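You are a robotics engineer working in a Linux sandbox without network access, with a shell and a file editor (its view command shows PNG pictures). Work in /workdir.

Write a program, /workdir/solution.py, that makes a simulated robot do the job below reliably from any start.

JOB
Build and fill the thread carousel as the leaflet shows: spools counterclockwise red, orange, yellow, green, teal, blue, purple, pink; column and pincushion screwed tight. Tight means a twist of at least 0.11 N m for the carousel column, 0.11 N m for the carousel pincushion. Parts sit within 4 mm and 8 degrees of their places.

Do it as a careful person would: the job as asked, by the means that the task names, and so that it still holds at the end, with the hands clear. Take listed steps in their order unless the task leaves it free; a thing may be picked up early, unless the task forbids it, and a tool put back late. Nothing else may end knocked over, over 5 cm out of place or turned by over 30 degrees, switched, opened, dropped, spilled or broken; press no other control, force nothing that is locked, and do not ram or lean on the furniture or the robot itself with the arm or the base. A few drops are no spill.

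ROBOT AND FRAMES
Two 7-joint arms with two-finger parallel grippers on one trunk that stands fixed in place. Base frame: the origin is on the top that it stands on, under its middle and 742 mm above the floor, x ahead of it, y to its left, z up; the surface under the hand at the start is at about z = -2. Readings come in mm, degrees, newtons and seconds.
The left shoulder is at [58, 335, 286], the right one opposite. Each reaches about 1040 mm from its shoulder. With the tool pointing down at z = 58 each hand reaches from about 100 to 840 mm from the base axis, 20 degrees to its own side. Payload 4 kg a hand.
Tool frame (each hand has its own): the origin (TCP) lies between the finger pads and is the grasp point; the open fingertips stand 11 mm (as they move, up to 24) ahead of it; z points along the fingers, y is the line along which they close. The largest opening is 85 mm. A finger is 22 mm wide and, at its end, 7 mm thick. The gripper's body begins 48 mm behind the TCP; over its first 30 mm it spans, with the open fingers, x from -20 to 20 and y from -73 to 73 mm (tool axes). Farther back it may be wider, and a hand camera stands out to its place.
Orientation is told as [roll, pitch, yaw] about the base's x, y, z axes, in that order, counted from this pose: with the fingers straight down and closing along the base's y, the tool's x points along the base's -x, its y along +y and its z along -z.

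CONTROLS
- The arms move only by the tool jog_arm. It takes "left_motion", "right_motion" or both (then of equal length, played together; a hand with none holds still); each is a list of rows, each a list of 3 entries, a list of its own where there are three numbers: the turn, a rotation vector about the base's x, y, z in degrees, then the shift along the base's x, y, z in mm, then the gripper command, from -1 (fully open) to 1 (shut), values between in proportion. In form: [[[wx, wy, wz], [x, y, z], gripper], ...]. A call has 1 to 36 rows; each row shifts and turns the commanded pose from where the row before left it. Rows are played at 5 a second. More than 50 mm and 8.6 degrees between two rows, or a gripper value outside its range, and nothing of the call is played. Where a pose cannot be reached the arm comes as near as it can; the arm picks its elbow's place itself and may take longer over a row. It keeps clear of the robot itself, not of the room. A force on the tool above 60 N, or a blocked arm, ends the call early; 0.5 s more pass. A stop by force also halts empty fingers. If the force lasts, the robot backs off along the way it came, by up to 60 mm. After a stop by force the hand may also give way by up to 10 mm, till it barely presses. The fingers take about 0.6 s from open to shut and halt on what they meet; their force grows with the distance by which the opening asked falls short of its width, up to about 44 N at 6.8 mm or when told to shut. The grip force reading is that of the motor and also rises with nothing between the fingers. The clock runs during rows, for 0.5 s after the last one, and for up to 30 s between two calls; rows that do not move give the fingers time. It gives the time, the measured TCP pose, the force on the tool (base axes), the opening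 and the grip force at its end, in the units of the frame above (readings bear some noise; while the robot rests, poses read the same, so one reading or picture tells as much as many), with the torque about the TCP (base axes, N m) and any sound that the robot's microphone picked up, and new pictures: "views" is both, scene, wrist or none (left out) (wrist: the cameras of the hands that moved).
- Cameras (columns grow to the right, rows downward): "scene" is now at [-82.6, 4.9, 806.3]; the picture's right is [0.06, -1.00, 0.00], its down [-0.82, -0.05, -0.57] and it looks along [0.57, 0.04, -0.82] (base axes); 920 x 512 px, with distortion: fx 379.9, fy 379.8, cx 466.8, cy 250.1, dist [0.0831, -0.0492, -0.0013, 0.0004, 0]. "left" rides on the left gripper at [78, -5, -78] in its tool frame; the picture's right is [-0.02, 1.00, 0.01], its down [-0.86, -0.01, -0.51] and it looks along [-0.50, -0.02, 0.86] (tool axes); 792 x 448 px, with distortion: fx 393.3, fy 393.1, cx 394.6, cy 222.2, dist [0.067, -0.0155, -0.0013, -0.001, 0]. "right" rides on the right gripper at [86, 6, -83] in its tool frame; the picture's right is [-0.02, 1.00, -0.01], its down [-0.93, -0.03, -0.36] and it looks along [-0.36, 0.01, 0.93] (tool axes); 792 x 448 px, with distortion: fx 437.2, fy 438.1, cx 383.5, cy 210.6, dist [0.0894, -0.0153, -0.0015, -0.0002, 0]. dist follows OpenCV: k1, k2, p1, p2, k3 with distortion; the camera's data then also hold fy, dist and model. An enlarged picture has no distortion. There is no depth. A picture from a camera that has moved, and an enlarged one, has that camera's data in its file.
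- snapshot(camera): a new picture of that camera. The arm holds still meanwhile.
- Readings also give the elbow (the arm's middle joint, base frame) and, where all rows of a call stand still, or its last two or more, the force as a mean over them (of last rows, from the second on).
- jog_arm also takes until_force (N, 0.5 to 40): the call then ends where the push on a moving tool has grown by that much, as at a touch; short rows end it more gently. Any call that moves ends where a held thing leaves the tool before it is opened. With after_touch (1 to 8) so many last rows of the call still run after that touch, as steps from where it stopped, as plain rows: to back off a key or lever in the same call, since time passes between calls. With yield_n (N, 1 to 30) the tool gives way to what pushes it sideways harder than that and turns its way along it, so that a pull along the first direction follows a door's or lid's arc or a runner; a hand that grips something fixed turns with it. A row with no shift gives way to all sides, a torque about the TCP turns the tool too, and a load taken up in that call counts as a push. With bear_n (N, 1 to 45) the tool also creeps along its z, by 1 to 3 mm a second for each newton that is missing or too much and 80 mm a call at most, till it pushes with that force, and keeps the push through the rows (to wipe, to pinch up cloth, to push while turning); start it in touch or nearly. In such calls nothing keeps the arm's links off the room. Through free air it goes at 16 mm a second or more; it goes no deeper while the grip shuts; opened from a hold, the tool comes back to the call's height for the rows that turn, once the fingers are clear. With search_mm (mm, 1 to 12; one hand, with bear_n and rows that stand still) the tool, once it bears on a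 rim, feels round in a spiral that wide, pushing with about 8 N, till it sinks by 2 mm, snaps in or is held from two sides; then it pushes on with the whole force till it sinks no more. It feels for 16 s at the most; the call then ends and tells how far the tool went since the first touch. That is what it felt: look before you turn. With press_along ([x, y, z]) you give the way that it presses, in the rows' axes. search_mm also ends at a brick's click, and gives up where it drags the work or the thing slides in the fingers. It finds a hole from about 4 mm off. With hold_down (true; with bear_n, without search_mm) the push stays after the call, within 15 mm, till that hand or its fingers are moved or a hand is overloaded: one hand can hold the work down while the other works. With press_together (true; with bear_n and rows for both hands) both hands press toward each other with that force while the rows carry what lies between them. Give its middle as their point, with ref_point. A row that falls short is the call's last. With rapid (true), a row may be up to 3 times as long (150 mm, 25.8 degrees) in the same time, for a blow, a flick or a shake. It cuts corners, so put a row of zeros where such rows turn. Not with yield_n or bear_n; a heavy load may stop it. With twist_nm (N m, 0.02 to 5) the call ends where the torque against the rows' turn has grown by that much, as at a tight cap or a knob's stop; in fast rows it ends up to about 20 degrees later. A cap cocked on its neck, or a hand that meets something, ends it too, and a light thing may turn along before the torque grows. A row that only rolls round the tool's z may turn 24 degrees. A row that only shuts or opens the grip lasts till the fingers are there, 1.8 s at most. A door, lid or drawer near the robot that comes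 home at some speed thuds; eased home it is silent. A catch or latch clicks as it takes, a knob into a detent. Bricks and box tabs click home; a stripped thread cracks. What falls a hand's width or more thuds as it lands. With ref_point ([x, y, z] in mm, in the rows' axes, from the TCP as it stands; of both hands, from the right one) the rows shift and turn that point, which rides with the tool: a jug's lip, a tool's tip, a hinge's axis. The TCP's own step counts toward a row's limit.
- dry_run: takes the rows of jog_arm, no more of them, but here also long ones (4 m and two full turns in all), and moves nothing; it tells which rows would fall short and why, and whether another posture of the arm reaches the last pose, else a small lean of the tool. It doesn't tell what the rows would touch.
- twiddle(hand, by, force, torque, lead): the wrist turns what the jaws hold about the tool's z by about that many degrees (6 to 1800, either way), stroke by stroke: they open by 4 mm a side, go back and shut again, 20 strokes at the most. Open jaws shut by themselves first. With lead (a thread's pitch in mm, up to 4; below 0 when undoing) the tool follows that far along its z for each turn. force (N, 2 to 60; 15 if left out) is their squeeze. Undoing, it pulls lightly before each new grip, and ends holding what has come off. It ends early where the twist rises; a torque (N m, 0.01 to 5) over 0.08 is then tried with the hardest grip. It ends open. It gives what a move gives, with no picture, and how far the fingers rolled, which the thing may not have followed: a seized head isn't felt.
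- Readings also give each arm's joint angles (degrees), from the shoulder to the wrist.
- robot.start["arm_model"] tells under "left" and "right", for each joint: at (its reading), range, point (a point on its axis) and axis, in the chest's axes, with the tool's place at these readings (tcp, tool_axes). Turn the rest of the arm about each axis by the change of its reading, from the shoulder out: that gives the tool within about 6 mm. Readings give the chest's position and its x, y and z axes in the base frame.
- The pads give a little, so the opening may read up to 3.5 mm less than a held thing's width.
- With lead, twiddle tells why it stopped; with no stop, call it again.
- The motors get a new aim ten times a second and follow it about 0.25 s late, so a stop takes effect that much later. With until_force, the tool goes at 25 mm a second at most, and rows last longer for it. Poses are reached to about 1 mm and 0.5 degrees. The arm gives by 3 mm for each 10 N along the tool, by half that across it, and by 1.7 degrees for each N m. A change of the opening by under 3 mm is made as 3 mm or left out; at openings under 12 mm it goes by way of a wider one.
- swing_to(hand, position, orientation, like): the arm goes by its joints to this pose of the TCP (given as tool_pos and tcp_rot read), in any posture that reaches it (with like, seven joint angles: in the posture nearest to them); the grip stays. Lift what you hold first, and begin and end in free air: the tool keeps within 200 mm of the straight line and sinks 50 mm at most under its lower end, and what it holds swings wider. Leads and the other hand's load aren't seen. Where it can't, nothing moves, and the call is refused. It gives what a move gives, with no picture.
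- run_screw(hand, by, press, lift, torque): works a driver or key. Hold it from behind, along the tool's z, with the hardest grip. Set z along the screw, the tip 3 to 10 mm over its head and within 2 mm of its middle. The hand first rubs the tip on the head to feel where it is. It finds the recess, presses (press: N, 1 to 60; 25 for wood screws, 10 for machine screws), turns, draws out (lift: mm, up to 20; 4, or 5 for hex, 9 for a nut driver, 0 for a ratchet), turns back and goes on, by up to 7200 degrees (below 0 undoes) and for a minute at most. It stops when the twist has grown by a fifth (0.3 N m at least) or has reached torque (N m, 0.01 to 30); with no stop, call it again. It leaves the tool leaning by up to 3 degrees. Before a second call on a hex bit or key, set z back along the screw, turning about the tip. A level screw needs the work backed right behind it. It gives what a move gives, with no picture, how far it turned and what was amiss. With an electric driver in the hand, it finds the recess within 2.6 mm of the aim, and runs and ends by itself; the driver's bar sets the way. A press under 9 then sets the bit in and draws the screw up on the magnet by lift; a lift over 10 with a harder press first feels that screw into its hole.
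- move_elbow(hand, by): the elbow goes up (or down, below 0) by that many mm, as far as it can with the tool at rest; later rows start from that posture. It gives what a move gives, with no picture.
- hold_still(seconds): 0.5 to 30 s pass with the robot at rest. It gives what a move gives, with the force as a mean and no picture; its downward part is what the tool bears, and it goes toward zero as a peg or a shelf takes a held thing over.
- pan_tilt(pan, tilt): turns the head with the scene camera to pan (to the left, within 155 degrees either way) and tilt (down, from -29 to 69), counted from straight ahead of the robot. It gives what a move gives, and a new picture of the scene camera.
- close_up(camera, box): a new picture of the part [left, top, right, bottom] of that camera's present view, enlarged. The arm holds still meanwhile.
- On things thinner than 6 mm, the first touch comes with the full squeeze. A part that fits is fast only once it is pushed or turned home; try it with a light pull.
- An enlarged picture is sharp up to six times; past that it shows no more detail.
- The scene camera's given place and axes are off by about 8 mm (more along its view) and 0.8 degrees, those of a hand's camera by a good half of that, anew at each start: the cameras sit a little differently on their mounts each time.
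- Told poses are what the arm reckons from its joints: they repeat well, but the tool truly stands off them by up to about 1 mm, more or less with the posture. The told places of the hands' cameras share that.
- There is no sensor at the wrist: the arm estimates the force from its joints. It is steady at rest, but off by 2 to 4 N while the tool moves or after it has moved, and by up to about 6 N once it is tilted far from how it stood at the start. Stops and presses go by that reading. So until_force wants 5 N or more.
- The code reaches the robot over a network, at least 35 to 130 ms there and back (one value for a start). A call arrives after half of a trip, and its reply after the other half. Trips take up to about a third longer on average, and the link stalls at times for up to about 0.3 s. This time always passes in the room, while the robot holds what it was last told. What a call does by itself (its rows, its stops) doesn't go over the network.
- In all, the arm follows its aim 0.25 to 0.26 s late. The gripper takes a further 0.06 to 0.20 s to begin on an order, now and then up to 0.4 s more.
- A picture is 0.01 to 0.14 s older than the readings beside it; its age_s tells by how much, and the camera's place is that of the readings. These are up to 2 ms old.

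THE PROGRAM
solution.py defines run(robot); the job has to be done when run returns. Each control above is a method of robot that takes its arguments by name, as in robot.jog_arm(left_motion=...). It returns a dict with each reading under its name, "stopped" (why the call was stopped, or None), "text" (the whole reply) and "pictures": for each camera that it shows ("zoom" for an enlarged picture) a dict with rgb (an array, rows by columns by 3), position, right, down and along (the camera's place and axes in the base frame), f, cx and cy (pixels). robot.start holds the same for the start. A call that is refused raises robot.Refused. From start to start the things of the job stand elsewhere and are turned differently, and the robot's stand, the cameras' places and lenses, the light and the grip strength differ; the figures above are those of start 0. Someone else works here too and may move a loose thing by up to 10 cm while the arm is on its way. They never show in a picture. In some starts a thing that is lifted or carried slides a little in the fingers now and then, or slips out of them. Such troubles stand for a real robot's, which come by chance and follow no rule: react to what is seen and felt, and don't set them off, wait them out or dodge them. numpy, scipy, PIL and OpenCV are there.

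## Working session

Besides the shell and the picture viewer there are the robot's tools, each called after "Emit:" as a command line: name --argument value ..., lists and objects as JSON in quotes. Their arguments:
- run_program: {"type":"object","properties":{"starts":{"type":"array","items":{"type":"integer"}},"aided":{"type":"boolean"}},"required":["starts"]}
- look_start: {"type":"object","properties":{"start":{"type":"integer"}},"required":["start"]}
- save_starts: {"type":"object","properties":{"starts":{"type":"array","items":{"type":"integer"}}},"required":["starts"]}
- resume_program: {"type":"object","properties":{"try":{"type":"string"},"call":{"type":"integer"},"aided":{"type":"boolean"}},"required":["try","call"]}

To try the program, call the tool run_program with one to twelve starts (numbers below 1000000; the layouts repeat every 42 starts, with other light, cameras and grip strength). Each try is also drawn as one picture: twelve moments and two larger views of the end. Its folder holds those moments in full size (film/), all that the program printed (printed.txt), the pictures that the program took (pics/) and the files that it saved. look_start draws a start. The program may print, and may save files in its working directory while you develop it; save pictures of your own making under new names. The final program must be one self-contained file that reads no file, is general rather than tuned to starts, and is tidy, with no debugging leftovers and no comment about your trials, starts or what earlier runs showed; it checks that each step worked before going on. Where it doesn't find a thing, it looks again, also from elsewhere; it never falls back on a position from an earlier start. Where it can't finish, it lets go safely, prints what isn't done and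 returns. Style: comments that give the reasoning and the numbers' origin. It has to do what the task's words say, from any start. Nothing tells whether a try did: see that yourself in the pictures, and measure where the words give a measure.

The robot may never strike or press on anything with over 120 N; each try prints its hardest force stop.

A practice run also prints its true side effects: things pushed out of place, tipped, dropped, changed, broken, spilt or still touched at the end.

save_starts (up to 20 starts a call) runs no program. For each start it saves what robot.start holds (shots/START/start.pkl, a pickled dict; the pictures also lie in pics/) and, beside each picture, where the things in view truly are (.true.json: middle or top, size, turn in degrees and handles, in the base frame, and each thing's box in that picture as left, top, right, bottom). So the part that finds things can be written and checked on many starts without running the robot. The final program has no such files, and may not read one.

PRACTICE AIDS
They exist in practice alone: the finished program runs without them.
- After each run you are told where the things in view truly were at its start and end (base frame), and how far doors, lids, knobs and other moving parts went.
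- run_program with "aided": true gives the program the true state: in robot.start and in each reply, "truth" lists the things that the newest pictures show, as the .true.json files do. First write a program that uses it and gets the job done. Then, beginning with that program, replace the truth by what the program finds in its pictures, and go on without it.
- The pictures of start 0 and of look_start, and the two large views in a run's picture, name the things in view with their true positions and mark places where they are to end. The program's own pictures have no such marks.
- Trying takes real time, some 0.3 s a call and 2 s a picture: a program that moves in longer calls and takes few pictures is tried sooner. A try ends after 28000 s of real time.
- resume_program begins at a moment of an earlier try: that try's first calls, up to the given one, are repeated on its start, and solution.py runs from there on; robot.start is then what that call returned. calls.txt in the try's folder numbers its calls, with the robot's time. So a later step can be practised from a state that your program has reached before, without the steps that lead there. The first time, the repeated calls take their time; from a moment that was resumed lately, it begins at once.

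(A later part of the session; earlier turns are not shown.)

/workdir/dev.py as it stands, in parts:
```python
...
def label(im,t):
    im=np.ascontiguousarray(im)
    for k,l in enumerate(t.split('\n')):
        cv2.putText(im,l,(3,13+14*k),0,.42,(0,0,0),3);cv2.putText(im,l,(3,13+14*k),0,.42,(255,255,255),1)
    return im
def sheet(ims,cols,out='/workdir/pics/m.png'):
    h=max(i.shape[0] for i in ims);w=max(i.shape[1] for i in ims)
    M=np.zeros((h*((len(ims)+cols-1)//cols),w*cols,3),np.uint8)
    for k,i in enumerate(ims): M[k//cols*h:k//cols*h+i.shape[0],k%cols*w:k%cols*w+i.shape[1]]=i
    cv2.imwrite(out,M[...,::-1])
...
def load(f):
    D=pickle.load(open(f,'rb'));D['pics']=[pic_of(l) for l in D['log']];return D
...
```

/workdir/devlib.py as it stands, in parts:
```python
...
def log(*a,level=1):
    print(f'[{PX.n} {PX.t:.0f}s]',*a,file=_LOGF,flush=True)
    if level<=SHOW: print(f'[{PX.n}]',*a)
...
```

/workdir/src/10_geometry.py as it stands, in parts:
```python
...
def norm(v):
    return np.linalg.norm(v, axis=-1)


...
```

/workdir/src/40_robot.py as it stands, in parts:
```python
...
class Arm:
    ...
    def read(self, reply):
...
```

```bash
cd /workdir; cat src/80_*; cat build.sh devlib.py tail_full.py tail_x.py tr.sh ed.py 
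```

```text
class Builder(Handler):
    """Puts the carousel together. `in_hand` is the part last taken for seating, until it is seen to sit."""

    in_hand = None

    @property
    def steps_done(self):
        return len(self.bench.built) - 1 if self.bench else 0

    @property
    def deck(self):
        """The topmost large part of the carousel. It shows best where the axis and the pins are."""
        return [part for part in self.bench.built if part.shape.radius > 30][-1]

    def on_deck(self):
        """The deck, all that stands on it, and the round parts on its axis."""
        deck = self.deck
        return [part for part in self.bench.built if part is deck or not part.shape.period and (
            deck.pose.into(part.pose.p)[2] > 0 or norm(deck.pose.into(part.pose.p)[:2]) < 10)]

    def seat(self, index):
        """The pose in which this step's part belongs."""
        _, _, host, offset = STEPS[index]
        return next(part for part in self.bench.built if part.shape is host).pose @ Pose(offset)

    def sight(self, pictures, span=10):
        """Finds the carousel anew: it may have been shifted, and its turntables spin."""
        bench, deck = self.bench, self.deck
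        # The deck is fitted as one body with all that stands on it and with the spindle.
        whole = self.on_deck()
        shape = deck.shape.carrying([(part.shape, deck.pose.into(part.pose.p)) for part in whole if part is not deck])
        priors = dict(others=bench.besides(*whole), tilt=0.7, height=1.0)
        before = Pose(deck.pose.p + UP * (bench.mat.pose.p[2] - bench.built[0].pose.p[2]),
                      turn(UP * bearing(deck.pose.R[:, 0])))
        fit = locate(pictures, shape, [before], span, 1.0, **priors)
        if shape.period and fit.pin_score < 0.3:
            log(f"   pins {fit.pin_score:.2f}", level=2) #DEV
            yaws = np.arange(-shape.period / 2, shape.period / 2, 1.5)
            spun = locate(pictures, shape, [fit.pose.spun(yaw) for yaw in yaws], 2, 1.0, **priors)
            if spun.pin_score > max(0.2, 1.4 * fit.pin_score):
                fit = spun
                fit.pose = self.count_pins(pictures, spun.pose, whole, priors["others"])
        log(f"   sight {deck} {fit.score:.2f} pins {fit.pin_score:.2f} shift {fit.pose.p - deck.pose.p} spin {wrap(bearing(fit.pose.R[:, 0]) - bearing(deck.pose.R[:, 0])):.1f} tilt {fit.pose.tilt:.1f}", level=2) #DEV
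        keep_all("sight", pictures, bench, fit=(deck.shape.name, fit.pose.p, fit.pose.R)) #DEV
        if fit.score < 0.25:
            raise Trouble("the carousel is not where it was")
        shift, motion = fit.pose.p - deck.pose.p, fit.pose @ deck.pose.inverse()
        for part in bench.built:
            part.pose = motion @ part.pose if part in whole else part.pose.shifted(shift)

    def count_pins(self, pictures, pose, whole, others):
        """A turntable that spun may have gone on by whole pins: the least such turn with fewest loads amiss."""
        def amiss(pose):
            fits = [refine(pictures, part.shape, pose @ self.deck.pose.inverse() @ part.pose, 1.0, 1.0, 0.5, others)
                    for part in whole]
            return sum(fit.length > 60 and fit.score < 0.25 for fit in fits)
        yaws = sorted(wrap(np.arange(0, 360, self.deck.shape.period)), key=abs)
        return min(map(pose.spun, yaws), key=amiss)

    def plan_mount(self, arm, part, seat, held):
        """The tool pose that seats a part held like this, and the opening for letting go, or None."""
        others, shape, width = self.bench.besides(part), part.shape, HOLDS[part.shape][0]
        best, most = None, -np.inf
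        for yaw, play in itertools.product(range(0, 360, 10), (5, 3.5)):
            tool = Pose(seat.p, turn(UP * yaw)) @ held.inverse()
            ease = min(arm.ease(tool), arm.ease(tool.shifted(UP * (ENTRY[shape] + 15))))
            if ease > 0:
                boxes = arm.boxes(width + 2 * play)
                free = clearance(tool, boxes, others, min(7.0, self.bench.room(tool, boxes)))
                merit = free + play + 2 * min(ease, 1.5) - arm.strain(tool) / 2
                if free > 1 and merit > most:
                    best, most = (tool, width + 2 * play), merit
        return best

    def able(self, part, seat):
        """The arms that could bring the part to this seat, the nearer one first."""
        return [arm for arm in sorted(self.arms, key=lambda arm: norm(seat.p - arm.shoulder))
                if self.plan_mount(arm, part, seat, held_straight(part.shape))]

    def straddle(self, part, higher):
        """Brings open fingers round a part on the carousel's axis, that much higher than
        where they held it at first. Gives the arm and its opening."""
        arm = self.nearer_arm(part.middle)
        own = self.deck.pose.inverse() @ part.pose
        self.sight([self.look(arm, ball(self.deck.middle, self.deck.shape.reach), 240, twist) for twist in (-50, 50)])
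        part.pose = self.deck.pose @ own
        plan = self.plan_mount(arm, part, part.pose.shifted(UP * higher), held_straight(part.shape))
        if not plan:
            raise Trouble(f"the {part} is out of reach")
        tool, opening = plan
        arm.jaws(opening)
        self.travel(arm, tool.shifted(UP * 80))
        if arm.feel(tool) > 2.5:
            raise Trouble(f"the fingers met something on the way to the {part}")
        arm.load, arm.held = part, arm.tool.inverse() @ part.pose
        return arm, opening

    def spin_deck(self):
        """Turns the upper turntable on by its hub, which brings its far pins within reach."""
        deck = self.deck
        arm, opening = self.straddle(deck, 7)
        riders = [(part, deck.pose.inverse() @ part.pose) for part in self.on_deck()]
        arm.jaws(0)
        arm.roll(-38)
        log(f"SPIN {arm.opening} F {arm.force}") #DEV
        for part, own in riders:
            part.pose = deck.pose @ own
        self.let_go(arm, opening)

    def slip_on(self, arm, index):
        """Lowers the held part over its pin. Gives the opening for letting go."""
        part, shape = arm.load, arm.load.shape
        entry = ENTRY[shape]
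        for attempt in range(4):
            plan = self.plan_mount(arm, part, self.seat(index), arm.held)
            if not plan:
                raise Trouble(f"the {arm.side} hand cannot seat the {part}")
            tool, opening = plan
            if shape.period:
                self.travel(arm, tool.shifted(UP * (entry + 12)))
            else:
                # Held a little aside, the part leaves the pin in view. One camera sees both, so its errors cancel.
                self.travel(arm, tool.shifted(UP * (entry + 15) - tool.R[:, 0] * (shape.radius + 2)))
                self.sight([arm.shoot(ball(self.deck.middle, self.deck.shape.radius))])
            self.gauge(arm)
            upright = part.pose.turned(swing(part.pose.axis, UP), part.pose.p)
            tool = Pose(self.seat(index).p, upright.R) @ arm.held.inverse()
            self.travel(arm, tool.shifted(UP * (entry + 9)))
            arm.trim(tool.shifted(UP * (entry + 3)))
            log(f"   over {arm.tool.p - tool.p} F {arm.force}", level=2) #DEV
            # A screwed part stops where its thread begins.
            end = tool.p[2] + THREAD * (shape in SCREWED)
            arm.feel(arm.aim.shifted(UP * (end - arm.tool.p[2])), slow=7.0)
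            log(f"   down {arm.tool.p - tool.p} F {arm.force}", level=2) #DEV
            # Feeling round for the hole would drag a turntable along, so a pin gets a second look first.
            if arm.tool.p[2] - end > 3 and (attempt or not STEPS[index][2].period):
                arm.play([arm.aim] * 3, bear_n=8, search_mm=3)
                arm.feel(arm.aim.shifted(UP * (end - arm.tool.p[2])))
                log(f"SEARCH {part} {arm.tool.p - tool.p}") #DEV
            if arm.tool.p[2] - end < 3:
                return opening
            log(f"JAM {part} {arm.tool.p[2] - end:.1f}") #DEV
            arm.move(arm.aim.shifted(UP * (tool.p[2] + entry + 10 - arm.tool.p[2])), stride=8.0)
        raise Trouble(f"the {part} does not go on")

    def is_seated(self, arm, part, index, twists=(None, 60, -60), proud=0.0):
        """Whether the part is on its seat, or at most `proud` mm over it. Looks from
        where the hand is (twist None) and if need be from elsewhere."""
        points = np.vstack([ball(self.deck.middle, self.deck.shape.radius),
                            ball(self.seat(index).out(part.shape.middle), part.shape.reach)])
        for twist in twists:
            picture = arm.shoot(points) if twist is None else self.look(arm, points, 230, twist)
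            if not part.shape.period:
                self.sight([picture])
            seat = self.seat(index)
            guesses = [Pose(seat.p + UP * z, turn(UP * bearing(part.pose.R[:, 0]))) for z in {0.0, proud}]
            fit = locate([picture], part.shape, guesses, 3, 0.8, others=self.bench.built, tilt=5.0, height=2.0)
            log(f"   seated {fit.score:.2f} off {fit.pose.p - seat.p} tilt {fit.pose.tilt:.1f}", level=2) #DEV
            keep_all("seated", [picture], self.bench, fit=(part.shape.name, fit.pose.p, fit.pose.R)) #DEV
            if fit.score > 0.3 and norm(fit.pose.p - seat.p) < 3.5 + proud and fit.pose.tilt < 6:
                part.pose = seat.spun(bearing(fit.pose.R[:, 0] @ seat.R))
                return True
        return False

    def fetch(self, index):
        """Gets a part for this step into a hand that can seat it, setting it up or passing it on as need be."""
        shape, colour, host, _ = STEPS[index]
        parts = [part for part in self.bench.loose if (part.shape, part.colour) == (shape, colour)]
        if not parts:
            raise Trouble(f"no {Part(shape, None, colour)} is in view")
        for _ in range(12):
            if not (able := self.able(parts[0], self.seat(index))):
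                if not host.period:
                    raise Trouble("the carousel is out of reach")
                self.spin_deck()
                continue
            chosen = self.choose(parts, able)
            if not chosen:
                self.make_room(parts[0])
                continue
            arm = chosen[0]
            if shape.period:
                # A turntable in the hand hides the spindle, so the hand looks at that first.
                points = ball(self.deck.middle, self.deck.shape.reach)
                self.sight([self.look(arm, points, 260, twist) for twist in (-70, 70)])
            if self.pick(*chosen) and arm in able:
                return arm
            self.put_down(arm, able)
        raise Trouble(f"no hand gets the {shape.name} to its seat")

    def clear_round_base(self):
        """What would be left under the large turntable's rim, or too close beside it, is moved out first.
        Beside the finished carousel it is the hand's body that needs the room, no longer just a finger."""
        for part in list(self.bench.loose):
            apart = norm((part.middle - self.bench.built[0].pose.p)[:2]) - LARGE.radius
            needed = max(part.shape.radius + 6, 32 if part.shape in (SPOOL, COLUMN) else 50)
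            if apart < needed and part.shape is not LARGE and not self.set_aside(part):
                self.make_room(part)
                self.set_aside(part)

    def screw(self, arm):
        """Turns the part down its thread from where that begins, and tries how tight it is."""
        part, lowest = arm.load, arm.tool.p[2] - THREAD - 1
        for attempt in range(4):
            arm.twiddle(360 * (THREAD / PITCH + 1))
            # A trial is off by up to 0.05 N m. On the slim column the pads give, and only longer ones tell.
            twists = []
            for degrees in (4, 12, 22, 32, 17):
                twists.append(arm.twist(degrees))
                if twists[-1] > TIGHT + 0.17:
                    return
            if np.mean(twists[1:]) > TIGHT + 0.05 / (1 + attempt):
                return
            # A thread that has not caught leaves the part where it was, and the fingers too low on it.
            if arm.tool.p[2] < lowest:
                arm.move(arm.aim.shifted(UP * THREAD))
        raise Trouble(f"the {part} does not come tight")

    def screw_again(self, part, index):
        """Takes hold of a part that was left standing on its stud, and screws it tight."""
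        part.pose = self.seat(index)
        arm, opening = self.straddle(part, THREAD)
        self.screw(arm)
        self.let_go(arm, opening)

    def do_step(self, index):
        if STEPS[index][0] is LARGE:
            self.clear_round_base()
        arm = self.fetch(index)
        part = self.in_hand = arm.load
        opening = self.slip_on(arm, index)
        if part.shape in SCREWED:
            checkpoint(self, "screw") #DEV
            self.screw(arm)
        self.let_go(arm, opening)
        if not self.is_seated(arm, part, index):
            raise Trouble(f"the {part} is not on its seat")
        self.tick_off(part)

    def tick_off(self, part):
        self.bench.loose.remove(part)
        self.bench.built.append(part)
        self.in_hand = None

    def back_off(self):
        """Draws the working hand straight out of wherever it is, and parks it. Gives it if it still holds a part."""
        if arm := self.active:
            if arm.grip < 1:
                arm.load = None
            if arm.tool.p[2] < arm.home.p[2]:
                arm.go(arm.aim.shifted(75 * (UP if arm.load else -arm.aim.axis)), stride=10.0)
            self.park()
        return next((arm for arm in self.arms if arm.load), None)

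    def take_stock(self, index):
        """After trouble nothing is taken for granted: frees the hand, and finds the carousel and all parts anew."""
        holder = self.back_off()
        wide = self.head.shoot(ball(self.deck.middle, 220))
        part, near = None if holder else self.in_hand, self.nearer_arm(self.deck.middle)
        # A turntable that got onto its spindle hides the deck under it.
        seated = part and part.shape.period and self.is_seated(near, part, index, [0])
        if not seated:
            self.sight([wide], 130)
        if holder:
            self.travel(holder, holder.home)
            self.put_down(holder, self.arms)
        elif part and (seated or self.is_seated(near, part, index, [0, 60], THREAD * (part.shape in SCREWED))):
            if part.shape in SCREWED:
                self.screw_again(part, index)
            if self.is_seated(self.active, part, index, [0, 60, -60]):
                return self.tick_off(part)
        self.in_hand = None
        self.survey()

    def build(self):
        """Works through the steps. Each gets several tries."""
        failures = 0
        while self.steps_done < len(STEPS):
            try:
                if not self.ready:
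                    self.get_ready()
                    self.survey()
                elif failures:
                    self.take_stock(self.steps_done)
                checkpoint(self, self.steps_done) #DEV
                if self.steps_done < len(STEPS):
                    self.do_step(self.steps_done)
                failures = 0
            except (Trouble, self.robot.Refused) as trouble:
                log("TROUBLE", trouble, level=1) #DEV
                checkpoint(self, "trouble") #DEV
                failures += 1
                if failures > 7:
                    return self.give_up(trouble)
        self.park()

    def give_up(self, reason):
        """Sets down what is in hand, takes the hands away and tells what is left to do."""
        for _ in range(2):
            try:
                if holder := self.back_off():
                    self.put_down(holder, [])
                    self.park()
                break
            except (Trouble, self.robot.Refused) as trouble:
                print(f"While clearing the hands: {trouble}.")
        left = [str(Part(shape, None, colour)) for shape, colour, _, _ in STEPS[self.steps_done:]]
        print(f"Stopped because {reason}. Not yet on the carousel: {', '.join(left)}.")
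#!/bin/bash
# build.sh [dev tail]  -> solution.py
cd /workdir; cat src/[0-9]*.py "$@" > solution.py; python3 -m py_compile solution.py && wc -l solution.py

import pickle,time,traceback,os
np.set_printoptions(precision=1,suppress=True,linewidth=170)
_LOGF=open('log.txt','w');_PICF=open('pics.pkl','wb')
class Proxy:
    def __init__(s,r): s.r=r;s.truth=None;s.n=0;s.t=0;s.start=r.start;s.Refused=r.Refused
    def __getattr__(s,k):
        f=getattr(s.r,k)
        def g(**a):
            s.n+=1;out=f(**a);s.t=out.get('time',s.t)
            odd=[l[:150] for l in out['text'].split('\n') if not l.startswith(('left_','right_','chest','head','time','left joints','right joints','fingers r','strokes'))]
            if odd and k not in('close_up','pan_tilt'): log('   !',k,*odd,level=2)
            if 'truth' in out:
                s.truth=out['truth']
            return out
        return g
PX=None
def log(*a,level=1):
    print(f'[{PX.n} {PX.t:.0f}s]',*a,file=_LOGF,flush=True)
    if level<=SHOW: print(f'[{PX.n}]',*a)
SHOW=0
def keep_all(tag,pics,bench,**k):
    st=[(p.shape.name,p.pose.p,p.pose.R,p.colour) for p in [bench.mat,bench.easel]+bench.parts]
    pickle.dump(dict(tag=tag,n=PX.n,truth=PX.truth,nbuilt=len(bench.built),state=st,pics=[dict(tag=tag,png=cv2.imencode('.png',p.rgb)[1],cov=cv2.imencode('.png',p.covered)[1],f=p.f,centre=p.centre,told=(p.told.p,p.told.R),eye=(p.eye.p,p.eye.R)) for p in pics],**k),_PICF);_PICF.flush()
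SHAPES={s.name:s for s in(BASE,RING,LARGE,SPOOL,COLUMN,SMALL,BOBBIN,THIMBLE,COLLAR,CUSHION,MAT,EASEL)}
class _P(pickle.Pickler):
    def persistent_id(s,o):
        if isinstance(o,Proxy): return 'robot'
        if isinstance(o,(Shape,Wire)): return o.name
        if isinstance(o,type) and globals().get(o.__name__) is o and o.__name__!='Rotation': return '#'+o.__name__
class _U(pickle.Unpickler):
    def persistent_load(s,k): return PX if k=='robot' else globals()[k[1:]] if k[0]=='#' else SHAPES[k]
def checkpoint(job,name):
    log('checkpoint',name,level=2)
    with open(f'state_{PX.n}.pkl','wb') as f:_P(f).dump(job)
def restore(path):
    PX.n=int(path.split('_')[-1][:-4]);return _U(open(path,'rb')).load()
def run(robot):
    global PX
    cv2.setNumThreads(1)
    PX=Proxy(robot)
    job=Builder(PX)
    try:
        job.build();log('END',job.steps_done,'of',len(STEPS),level=0)
    except BaseException: log(traceback.format_exc(),level=1);log(traceback.format_exc().split('\n')[-2],level=0)
def run(robot):
    global PX
    PX=Proxy(robot)
    job=restore('/workdir/runs/020_start8/state_360.pkl')
    arm=job.active;part=arm.load;top=job.seat(10).p+UP*50
    def pic(tag): keep_all(tag,[arm.shoot(ball(top,18))],job.bench,top=top)
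    try:
        arm.twiddle(1330);a=1330;pic(f'{a} 0')
        for i in range(34):
            arm.jaws(0);t0=arm.torque[2];arm.roll(10);t1=arm.torque[2];F=arm.force;arm.jaws(36);a+=10
            t=t1-arm.torque[2];arm.roll(-10)
            log(a,'%.2f %.2f'%(t,t1-t0),F,level=1);pic(f'{a} {t:.2f}')
            if t>.5: break
    except BaseException: log(traceback.format_exc()[-700:],level=0)
#!/bin/bash
for d in runs/$1_start*; do echo "== $d $(grep -E '   twist' $d/log.txt | awk '{printf "%s ",$4}') | $(grep -E '   twiddle [0-9]' $d/log.txt | awk '{printf "%d%s ",$4,($5=="None"?"":"!")}')"; grep -E "TROUBLE|JAM|SEARCH|LAG|PARK|Error|crack" $d/log.txt | cut -c1-${2:-130}; done
def rep(f,*pairs):
    import glob
    p=glob.glob(f'/workdir/src/{f}*.py')[0];s=open(p).read()
    for a,b in zip(pairs[::2],pairs[1::2]):
        assert s.count(a)==1,(f,s.count(a),a)
        s=s.replace(a,b)
    open(p,'w').write(s)
def between(f,a,b,new):
    import glob
    p=glob.glob(f'/workdir/src/{f}*.py')[0];s=open(p).read()
    i=s.index(a);j=s.index(b,i+1) if b else len(s)
    open(p,'w').write(s[:i]+new+s[j:])
```

```bash
cd /workdir; cat dev.py sh.py t18.py; ls runs | tail -30; ls runs/023_start15
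```

```text
import glob,pickle,time,sys
import numpy as np
np.set_printoptions(precision=2,suppress=True,linewidth=170)
for _f in sorted(glob.glob('/workdir/src/[0-8]*.py')):
    exec(compile(open(_f).read(),_f,'exec'))
def draw(pic,items,up=1,im=None,col=(0,255,0)):
    if im is None: im=cv2.resize(pic.rgb,None,fx=up,fy=up,interpolation=cv2.INTER_CUBIC)
    for sh,pose in items:
        o,px,n,w=trace(pic,sh,pose,6/up)
        for u in px: cv2.circle(im,tuple(np.round(((u+.5)*up-.5)*16).astype(int).tolist()),12,col,-1,cv2.LINE_AA,4)
    return im
def crop(pic,im,sh,pose,size=380,k=1.15):
    up=im.shape[0]/pic.rgb.shape[0]
    m=pose.out(sh.middle);c=(pic.project(m)+.5)*up;r=sh.reach*pic.scale(m)*up*k;s=size/2/r
    if s<.8: im=cv2.GaussianBlur(im,(0,0),.35/s)
    return cv2.warpAffine(im,np.array([[s,0,size/2-c[0]*s],[0,s,size/2-c[1]*s]]),(size,size),flags=cv2.INTER_CUBIC)
def label(im,t):
    im=np.ascontiguousarray(im)
    for k,l in enumerate(t.split('\n')):
        cv2.putText(im,l,(3,13+14*k),0,.42,(0,0,0),3);cv2.putText(im,l,(3,13+14*k),0,.42,(255,255,255),1)
    return im
def sheet(ims,cols,out='/workdir/pics/m.png'):
    h=max(i.shape[0] for i in ims);w=max(i.shape[1] for i in ims)
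    M=np.zeros((h*((len(ims)+cols-1)//cols),w*cols,3),np.uint8)
    for k,i in enumerate(ims): M[k//cols*h:k//cols*h+i.shape[0],k%cols*w:k%cols*w+i.shape[1]]=i
    cv2.imwrite(out,M[...,::-1])
def pic_of(l):
    p=Picture(dict(rgb=cv2.imdecode(l['png'],1),f=l['f'],cx=l['centre'][0],cy=l['centre'][1],position=l['told'][0],right=l['told'][1][:,0],down=l['told'][1][:,1],along=l['told'][1][:,2]))
    p.eye=Pose(*l['eye']);p.covered=cv2.imdecode(l['cov'],0);p.tag=l['tag'];p.l=l;return p
def load(f):
    D=pickle.load(open(f,'rb'));D['pics']=[pic_of(l) for l in D['log']];return D
def loadsv(s):
    D=load(f'/workdir/data/sv{s}.pkl')
    try:
        for p,e in zip(D['pics'],pickle.load(open(f'/workdir/data/eyes{s}.pkl','rb'))):p.eye=Pose(*e)
    except FileNotFoundError: pass
    return D
def views(pics,sh,pose,size=250,k=1.5):
    return [crop(p,draw(p,[(sh,pose)],4),sh,pose,size,k) for p in pics if p.shows(p.project(pose.out(sh.middle)[None])).all()]
SHAPES={s.name:s for s in(BASE,RING,LARGE,SPOOL,COLUMN,SMALL,BOBBIN,THIMBLE,COLLAR,CUSHION,MAT,EASEL)}
def recs(run):
    f=open(glob.glob(f'/workdir/runs/{run}/pics.pkl')[0],'rb');out=[]
    while 1:
        try: out.append(pickle.load(f))
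        except Exception: return out
def bench_of(r):
    P=[Part(SHAPES[n],Pose(p,R),c) for n,p,R,c in r['state']];b=Bench(P[0],P[1],P[2]);b.built=P[2:2+r['nbuilt']];b.loose=P[2+r['nbuilt']:];return b
def show(run,ns,cols=2,scale=1.0,over=True):
    ims=[]
    for r in recs(run):
        if r['n'] in ns:
            for l in r['pics']:
                p=pic_of(l)
                items=[(SHAPES[r['fit'][0]],Pose(*r['fit'][1:]))] if 'fit' in r else [(q.shape,q.pose) for q in bench_of(r).parts]
                im=draw(p,items if over else [],1)
                ims.append(label(cv2.resize(im,None,fx=scale,fy=scale,interpolation=cv2.INTER_AREA),f"{r['n']} {r['tag']}"))
    sheet(ims,cols)
import sys
exec(open('/workdir/dev.py').read())
a=sys.argv
show(a[1],[int(x) for x in a[2].split(',')],int(a[3]) if len(a)>3 else 2,float(a[4]) if len(a)>4 else 1,len(a)<=5)
exec(open('dev.py').read())
import os
out=[]
around = level(np.arange(0, 360, 10))
lab = np.vstack([around * r + UP * z for r in (7.5, 9.5) for z in (-0.3, 44.3)])
thr = np.vstack([around * 14.6 + UP * z for z in range(10, 35, 3)])
rim = np.vstack([around * r + UP * z for r in (13.6,14.0) for z in (-0.3, 44.3)])
for d in sorted(glob.glob('runs/019*')+glob.glob('runs/020*')+glob.glob('runs/023*')):
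    R=recs(d[5:]);last=None
    for r in R:
        if not (r['tag']=='survey' or r['tag'].startswith('inspect') and 'spool' in r['tag']): continue
        b=bench_of(r);T=[t for t in r['truth'] if 'spool' in t['name']]
        S=[p for p in b.loose if p.shape is SPOOL]
        if len(T)!=8 or not S: continue
        P=[pic_of(l) for l in r['pics']]
        if r['tag']=='survey':
            if len(S)==last: continue
            last=len(S);P=P[1:]
        else:
            S=[min(S,key=lambda p:norm(p.pose.p-r['fit'][1]))];S[0].pose=Pose(*r['fit'][1:])
        mat = b.mat.pose.out([(x, y, 0) for x in range(-130, 131, 5) for y in range(-360, 361, 5)])
        G={}
        for p in S:
            k=np.argmin([norm(np.array(t['centre'])-p.middle) for t in T])
            for pic in best_views(P,p.middle):
                if id(pic) not in G: G[id(pic)]=colour_at(pic,mat[np.min([q.distance(mat) for q in b.parts],0)>10],[])
                o=in_line(pic,SPOOL,p.pose,b.parts)
                out.append(dict(run=d[5:],n=r['n'],tag=r['tag'][:3],k=k,tilt=p.pose.tilt,head=pic.eye.p[2]>700,grey=G[id(pic)],c=[colour_at(pic,p.pose.out(q),o) for q in (lab,thr,rim)],im=crop(pic,pic.rgb,SPOOL,p.pose,64)))
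pickle.dump(out,open('data/col.pkl','wb'));print(len(out))
017_start7
018_start7
019_start0
019_start1
019_start11
019_start17
019_start3
019_start6
020_start14
020_start16
020_start17
020_start2
020_start4
020_start5
020_start8
020_start9
021_start9
022_start8
023_start0
023_start10
023_start11
023_start12
023_start13
023_start15
023_start17
023_start18
023_start19
023_start3
023_start6
023_start7
calls.txt
film
film.png
log.txt
pics
pics.pkl
printed.txt
solution.py
state_112.pkl
state_131.pkl
state_151.pkl
state_171.pkl
state_222.pkl
state_242.pkl
state_250.pkl
state_275.pkl
state_295.pkl
state_314.pkl
state_333.pkl
state_350.pkl
state_365.pkl
state_390.pkl
state_409.pkl
state_428.pkl
state_447.pkl
state_466.pkl
state_475.pkl
state_505.pkl
state_510.pkl
state_533.pkl
state_538.pkl
state_561.pkl
state_566.pkl
state_58.pkl
state_589.pkl
state_594.pkl
state_617.pkl
state_622.pkl
state_646.pkl
state_651.pkl
state_674.pkl
state_679.pkl
state_77.pkl
```

```bash
cd /workdir; cat > t19.py <<'EOF'
import pickle,numpy as np,collections
from scipy.optimize import linear_sum_assignment
np.set_printoptions(precision=2,suppress=True,linewidth=170)
D=pickle.load(open('data/col.pkl','rb'))
names='red orange yellow green teal blue purple pink'.split()
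def feat(c,g):
    if c is None or g is None: return np.full(3,np.nan)
    l=np.log(c/g);return np.array([l[0]-l[1],l[2]-l[1],l.mean()])
for d in D: d['f']=[feat(c,d['grey']) for c in d['c']]
for j,w in enumerate(('label','thread')):
  for sel,nm in((lambda d:d['head'] and d['tilt']<30,'head up'),(lambda d:not d['head'] and d['tag']=='sur' and d['tilt']<30,'hand up'),(lambda d:d['tag']=='ins' and d['tilt']<30,'ins up'),(lambda d:d['tilt']>30,'lying')):
    print(w,nm)
    for k in range(8):
        F=np.array([d['f'][j] for d in D if d['k']==k and sel(d)]).reshape(-1,3);n=len(F);F=F[~np.isnan(F[:,0])]
        if len(F): print('  ',names[k].ljust(7),n,len(F),np.median(F,0),F.std(0))
EOF
python3 t19.py
```

```text
label head up
   red     26 23 [ 0.88  0.08 -0.3 ] [0.18 0.1  0.14]
   orange  25 24 [ 0.33 -0.38 -0.02] [0.08 0.16 0.09]
   yellow  24 23 [ 0.02 -0.43  0.2 ] [0.04 0.17 0.06]
   green   21 17 [-0.32 -0.28 -0.18] [0.04 0.06 0.06]
   teal    25 25 [-0.58  0.03 -0.06] [0.07 0.03 0.07]
   blue    27 24 [-0.23  0.45 -0.07] [0.04 0.06 0.08]
   purple  33 31 [ 0.34  0.51 -0.  ] [0.05 0.06 0.06]
   pink    34 34 [0.15 0.12 0.28] [0.05 0.02 0.04]
label hand up
   red     45 43 [ 0.95  0.06 -0.35] [0.21 0.13 0.35]
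   orange  41 41 [ 0.38 -0.46 -0.02] [0.15 0.32 0.3 ]
   yellow  42 42 [ 0.05 -0.48  0.18] [0.08 0.28 0.19]
   green   39 37 [-0.36 -0.36 -0.26] [0.09 0.1  0.36]
   teal    40 40 [-0.67  0.03 -0.1 ] [0.13 0.04 0.31]
   blue    40 40 [-0.23  0.47 -0.09] [0.06 0.09 0.25]
   purple  52 52 [ 0.39  0.59 -0.04] [0.07 0.08 0.24]
   pink    62 60 [0.16 0.12 0.31] [0.11 0.03 0.14]
label ins up
   red     40 40 [ 1.51  0.12 -1.02] [0.22 0.24 0.38]
   orange  25 25 [ 0.77 -0.95 -0.75] [0.24 0.55 0.49]
   yellow  34 34 [ 0.15 -1.04 -0.14] [0.11 0.45 0.45]
   green   32 32 [-0.51 -0.47 -0.86] [0.11 0.15 0.52]
   teal    36 36 [-0.76  0.02 -0.35] [0.18 0.05 0.48]
   blue    38 38 [-0.3   0.56 -0.2 ] [0.08 0.16 0.48]
   purple  36 36 [ 0.48  0.74 -0.62] [0.14 0.17 0.55]
   pink    28 28 [ 0.5   0.13 -0.22] [0.15 0.06 0.33]
label lying
   orange  4 4 [ 0.96 -0.83 -1.07] [0.06 0.06 0.11]
   yellow  11 10 [ 0.3  -1.07 -0.56] [0.08 0.34 0.29]
   green   51 49 [-0.08 -0.49 -1.22] [0.29 0.2  0.51]
   teal    17 15 [-0.4  -0.07 -0.96] [0.35 0.23 0.6 ]
   blue    18 18 [ 0.01  0.43 -1.18] [0.14 0.22 0.17]
   purple  5 2 [ 0.46 -0.85 -1.64] [0.21 1.64 1.35]
   pink    6 6 [ 0.47 -0.09 -0.58] [0.12 0.12 0.17]
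thread head up
   red     26 26 [ 1.41 -0.06 -1.62] [0.15 0.27 0.24]
   orange  25 25 [ 0.91 -0.92 -1.34] [0.07 0.43 0.21]
   yellow  24 24 [ 0.34 -1.4  -0.97] [0.07 0.34 0.17]
   green   21 21 [-0.42 -0.6  -1.55] [0.08 0.14 0.13]
   teal    25 25 [-0.67 -0.14 -1.35] [0.16 0.09 0.15]
   blue    27 27 [-0.22  0.53 -1.43] [0.09 0.06 0.11]
   purple  33 33 [ 0.57  0.59 -1.27] [0.08 0.15 0.18]
   pink    34 34 [ 0.62  0.06 -0.76] [0.05 0.07 0.1 ]
thread hand up
   red     45 45 [ 1.29 -0.07 -1.4 ] [0.27 0.32 0.34]
   orange  41 41 [ 0.78 -0.85 -1.13] [0.12 0.27 0.25]
   yellow  42 42 [ 0.26 -1.17 -0.88] [0.09 0.33 0.28]
   green   39 39 [-0.4  -0.49 -1.43] [0.2  0.13 0.41]
   teal    40 40 [-0.67 -0.04 -1.25] [0.28 0.1  0.25]
   blue    40 40 [-0.14  0.5  -1.2 ] [0.2  0.19 0.25]
   purple  52 52 [ 0.47  0.61 -1.17] [0.09 0.21 0.34]
   pink    62 62 [ 0.54  0.1  -0.66] [0.09 0.09 0.2 ]
thread ins up
   red     40 40 [ 1.24  0.05 -1.31] [0.18 0.32 0.33]
   orange  25 25 [ 0.78 -0.75 -1.08] [0.12 0.26 0.32]
   yellow  34 34 [ 0.29 -1.12 -0.77] [0.09 0.37 0.41]
   green   32 32 [-0.35 -0.48 -1.36] [0.17 0.1  0.26]
   teal    36 36 [-0.67 -0.06 -1.11] [0.18 0.11 0.35]
   blue    38 38 [-0.2   0.52 -1.19] [0.12 0.13 0.39]
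   purple  36 36 [ 0.47  0.62 -1.06] [0.11 0.16 0.4 ]
   pink    28 28 [ 0.49  0.13 -0.58] [0.11 0.11 0.3 ]
thread lying
   orange  4 4 [ 0.71 -0.79 -0.51] [0.08 0.17 0.43]
   yellow  11 11 [ 0.18 -0.99 -0.2 ] [0.06 0.08 0.24]
   green   51 51 [-0.5  -0.58 -0.95] [0.1  0.08 0.48]
   teal    17 17 [-1.02  0.01 -0.62] [0.15 0.05 0.31]
   blue    18 18 [-0.34  0.54 -0.57] [0.05 0.06 0.16]
   purple  5 5 [ 0.43  0.68 -0.4 ] [0.05 0.1  0.14]
   pink    6 6 [ 0.38  0.05 -0.04] [0.1  0.06 0.24]
```

```bash
cd /workdir; cat > t19.py <<'EOF'
import pickle,numpy as np,collections
from scipy.optimize import linear_sum_assignment
np.set_printoptions(precision=2,suppress=True,linewidth=170)
D=pickle.load(open('data/col.pkl','rb'))
names='red orange yellow green teal blue purple pink'.split()
for fname,fn in (('share',lambda c:c/c.sum()),('sqrt',lambda c:np.sqrt(c)/np.sqrt(c).sum())):
  def feat(c,g):
    if c is None or g is None: return np.full(3,np.nan)
    return fn(c/g)*100
  for d in D:
    d['f']=np.array([feat(c,d['grey']) for c in d['c'][:2]])
    if d['tilt']>45: d['f'][0]=np.nan
  T=np.array([np.nanmedian([d['f'] for d in D if d['k']==k and d['tag']=='sur'],0) for k in range(8)])
  print(fname);print(T.reshape(8,6).round())
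  G=collections.defaultdict(lambda:collections.defaultdict(list))
  for d in D:
    if d['tag']=='sur': G[d['run'],d['n']][d['k']].append(d['f'])
  for wl in (0,.5,1):
   for agg in('mean','abs'):
    bad=0;ms=[];pm=[]
    for key,S in G.items():
      C={}
      for k,F in S.items():
        F=np.array(F)
        if agg=='mean':
            import warnings;warnings.simplefilter('ignore')
            c=np.nansum(np.linalg.norm(np.nanmean(F,0)-T,axis=-1)*[wl,1],-1)
        else:
            c=np.nansum(np.nanmean(np.linalg.norm(F[:,None]-T,axis=-1),0)*[wl,1],-1)
        C[k]=c;ms.append((round(np.delete(c,k).min()-c[k],1),key,names[k]))
      for a in C:
        for b in C:
          if a<b: pm.append((round(C[a][b]+C[b][a]-C[a][a]-C[b][b],1),key[0],names[a],names[b]))
    ms.sort();pm.sort()
    print(wl,agg,len(ms),[(float(m[0]),m[1][0],m[2]) for m in ms[:4]]);print('      ',[(float(m[0]),)+m[1:] for m in pm[:4]])
EOF
python3 t19.py
```

```text
share
[[55. 22. 23. 67. 17. 17.]
 [46. 33. 21. 62. 27. 11.]
 [39. 38. 24. 51. 38. 11.]
 [29. 41. 29. 29. 45. 26.]
 [21. 39. 40. 21. 41. 38.]
 [24. 30. 47. 23. 29. 48.]
 [34. 24. 42. 36. 22. 40.]
 [35. 30. 34. 45. 26. 29.]]
0 mean 232 [(-11.4, '023_start0', 'purple'), (-10.4, '019_start0', 'purple'), (-10.3, '019_start0', 'purple'), (-9.8, '019_start0', 'purple')]
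       [(3.5, '023_start0', 'purple', 'pink'), (4.4, '019_start0', 'purple', 'pink'), (4.7, '019_start0', 'purple', 'pink'), (5.1, '019_start0', 'purple', 'pink')]
0 abs 232 [(-11.4, '023_start0', 'purple'), (-10.4, '019_start0', 'purple'), (-10.3, '019_start0', 'purple'), (-9.8, '019_start0', 'purple')]
       [(1.8, '023_start0', 'purple', 'pink'), (3.5, '019_start0', 'purple', 'pink'), (3.6, '019_start0', 'purple', 'pink'), (4.4, '019_start0', 'purple', 'pink')]
0.5 mean 232 [(-9.8, '023_start0', 'purple'), (-8.5, '019_start0', 'purple'), (-8.5, '019_start0', 'purple'), (-7.9, '019_start0', 'purple')]
       [(9.9, '023_start0', 'purple', 'pink'), (11.1, '019_start0', 'purple', 'pink'), (11.4, '019_start0', 'purple', 'pink'), (11.7, '019_start0', 'purple', 'pink')]
0.5 abs 232 [(-9.8, '023_start0', 'purple'), (-8.5, '019_start0', 'purple'), (-8.5, '019_start0', 'purple'), (-7.9, '019_start0', 'purple')]
       [(8.1, '023_start0', 'purple', 'pink'), (10.0, '019_start0', 'purple', 'pink'), (10.1, '019_start0', 'purple', 'pink'), (10.9, '019_start0', 'purple', 'pink')]
1 mean 232 [(-8.1, '023_start0', 'purple'), (-6.7, '019_start0', 'purple'), (-6.6, '019_start0', 'purple'), (-5.9, '019_start0', 'purple')]
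       [(16.3, '023_start0', 'purple', 'pink'), (17.8, '019_start0', 'purple', 'pink'), (18.0, '019_start0', 'purple', 'pink'), (18.3, '019_start0', 'purple', 'pink')]
1 abs 232 [(-8.1, '023_start0', 'purple'), (-6.7, '019_start0', 'purple'), (-6.6, '019_start0', 'purple'), (-5.9, '019_start0', 'purple')]
       [(14.3, '023_start0', 'purple', 'pink'), (16.4, '019_start0', 'purple', 'pink'), (16.6, '019_start0', 'purple', 'pink'), (17.4, '019_start0', 'purple', 'pink')]
sqrt
[[44. 28. 29. 50. 26. 25.]
 [40. 33. 27. 48. 31. 20.]
 [36. 36. 28. 43. 37. 20.]
 [31. 37. 31. 31. 39. 30.]
 [27. 36. 37. 27. 38. 36.]
 [28. 32. 40. 28. 31. 41.]
 [34. 28. 37. 35. 27. 37.]
 [34. 32. 34. 39. 30. 31.]]
0 mean 232 [(-5.5, '023_start0', 'purple'), (-5.0, '019_start0', 'purple'), (-5.0, '019_start0', 'purple'), (-4.8, '019_start0', 'purple')]
       [(1.8, '023_start0', 'purple', 'pink'), (2.2, '019_start0', 'purple', 'pink'), (2.4, '019_start0', 'purple', 'pink'), (2.5, '019_start0', 'purple', 'pink')]
0 abs 232 [(-5.5, '023_start0', 'purple'), (-5.0, '019_start0', 'purple'), (-5.0, '019_start0', 'purple'), (-4.8, '019_start0', 'purple')]
       [(1.0, '023_start0', 'purple', 'pink'), (1.8, '019_start0', 'purple', 'pink'), (1.8, '019_start0', 'purple', 'pink'), (2.2, '019_start0', 'purple', 'pink')]
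0.5 mean 232 [(-4.7, '023_start0', 'purple'), (-4.1, '019_start0', 'purple'), (-4.1, '019_start0', 'purple'), (-3.8, '019_start0', 'purple')]
       [(5.1, '023_start0', 'purple', 'pink'), (5.6, '019_start0', 'purple', 'pink'), (5.7, '019_start0', 'purple', 'pink'), (5.9, '019_start0', 'purple', 'pink')]
0.5 abs 232 [(-4.7, '023_start0', 'purple'), (-4.1, '019_start0', 'purple'), (-4.1, '019_start0', 'purple'), (-3.8, '019_start0', 'purple')]
       [(4.1, '023_start0', 'purple', 'pink'), (5.0, '019_start0', 'purple', 'pink'), (5.1, '019_start0', 'purple', 'pink'), (5.5, '019_start0', 'purple', 'pink')]
1 mean 232 [(-3.9, '023_start0', 'purple'), (-3.2, '019_start0', 'purple'), (-3.2, '019_start0', 'purple'), (-2.9, '019_start0', 'purple')]
       [(8.3, '023_start0', 'purple', 'pink'), (9.0, '019_start0', 'purple', 'pink'), (9.1, '019_start0', 'purple', 'pink'), (9.2, '019_start0', 'purple', 'pink')]
1 abs 232 [(-3.9, '023_start0', 'purple'), (-3.2, '019_start0', 'purple'), (-3.2, '019_start0', 'purple'), (-2.9, '019_start0', 'purple')]
       [(7.3, '023_start0', 'purple', 'pink'), (8.3, '019_start0', 'purple', 'pink'), (8.4, '019_start0', 'purple', 'pink'), (8.7, '019_start0', 'purple', 'pink')]
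```

```bash
cd /workdir; cat > t20.py <<'EOF'
exec(open('dev.py').read())
D=pickle.load(open('data/col.pkl','rb'))
names='red orange yellow green teal blue purple pink'.split()
def feat(c,g):
    if c is None or g is None: return np.full(3,np.nan)
    c=c/g;return c/c.sum()*100
for d in D: d['f']=np.array([feat(c,d['grey']) for c in d['c'][:2]])
T=np.array([np.nanmedian([d['f'] for d in D if d['k']==k and d['tag']=='sur' and d['tilt']<30],0) for k in range(8)])
bad=[d for d in D if not np.isnan(d['f'][1,0]) and np.argmin(norm(T[:,1]-d['f'][1]))!=d['k']]
print(len(bad),len(D))
sheet([label(cv2.resize(d['im'],None,fx=2.5,fy=2.5),f"{d['run'][1:3]}s{d['run'][9:]} {d['n']} {d['tag']}\n{names[d['k']]} {d['f'][1].round()}\n{d['grey']}") for d in bad[:40]],8)
EOF
python3 t20.py
```

```text
53 957
```

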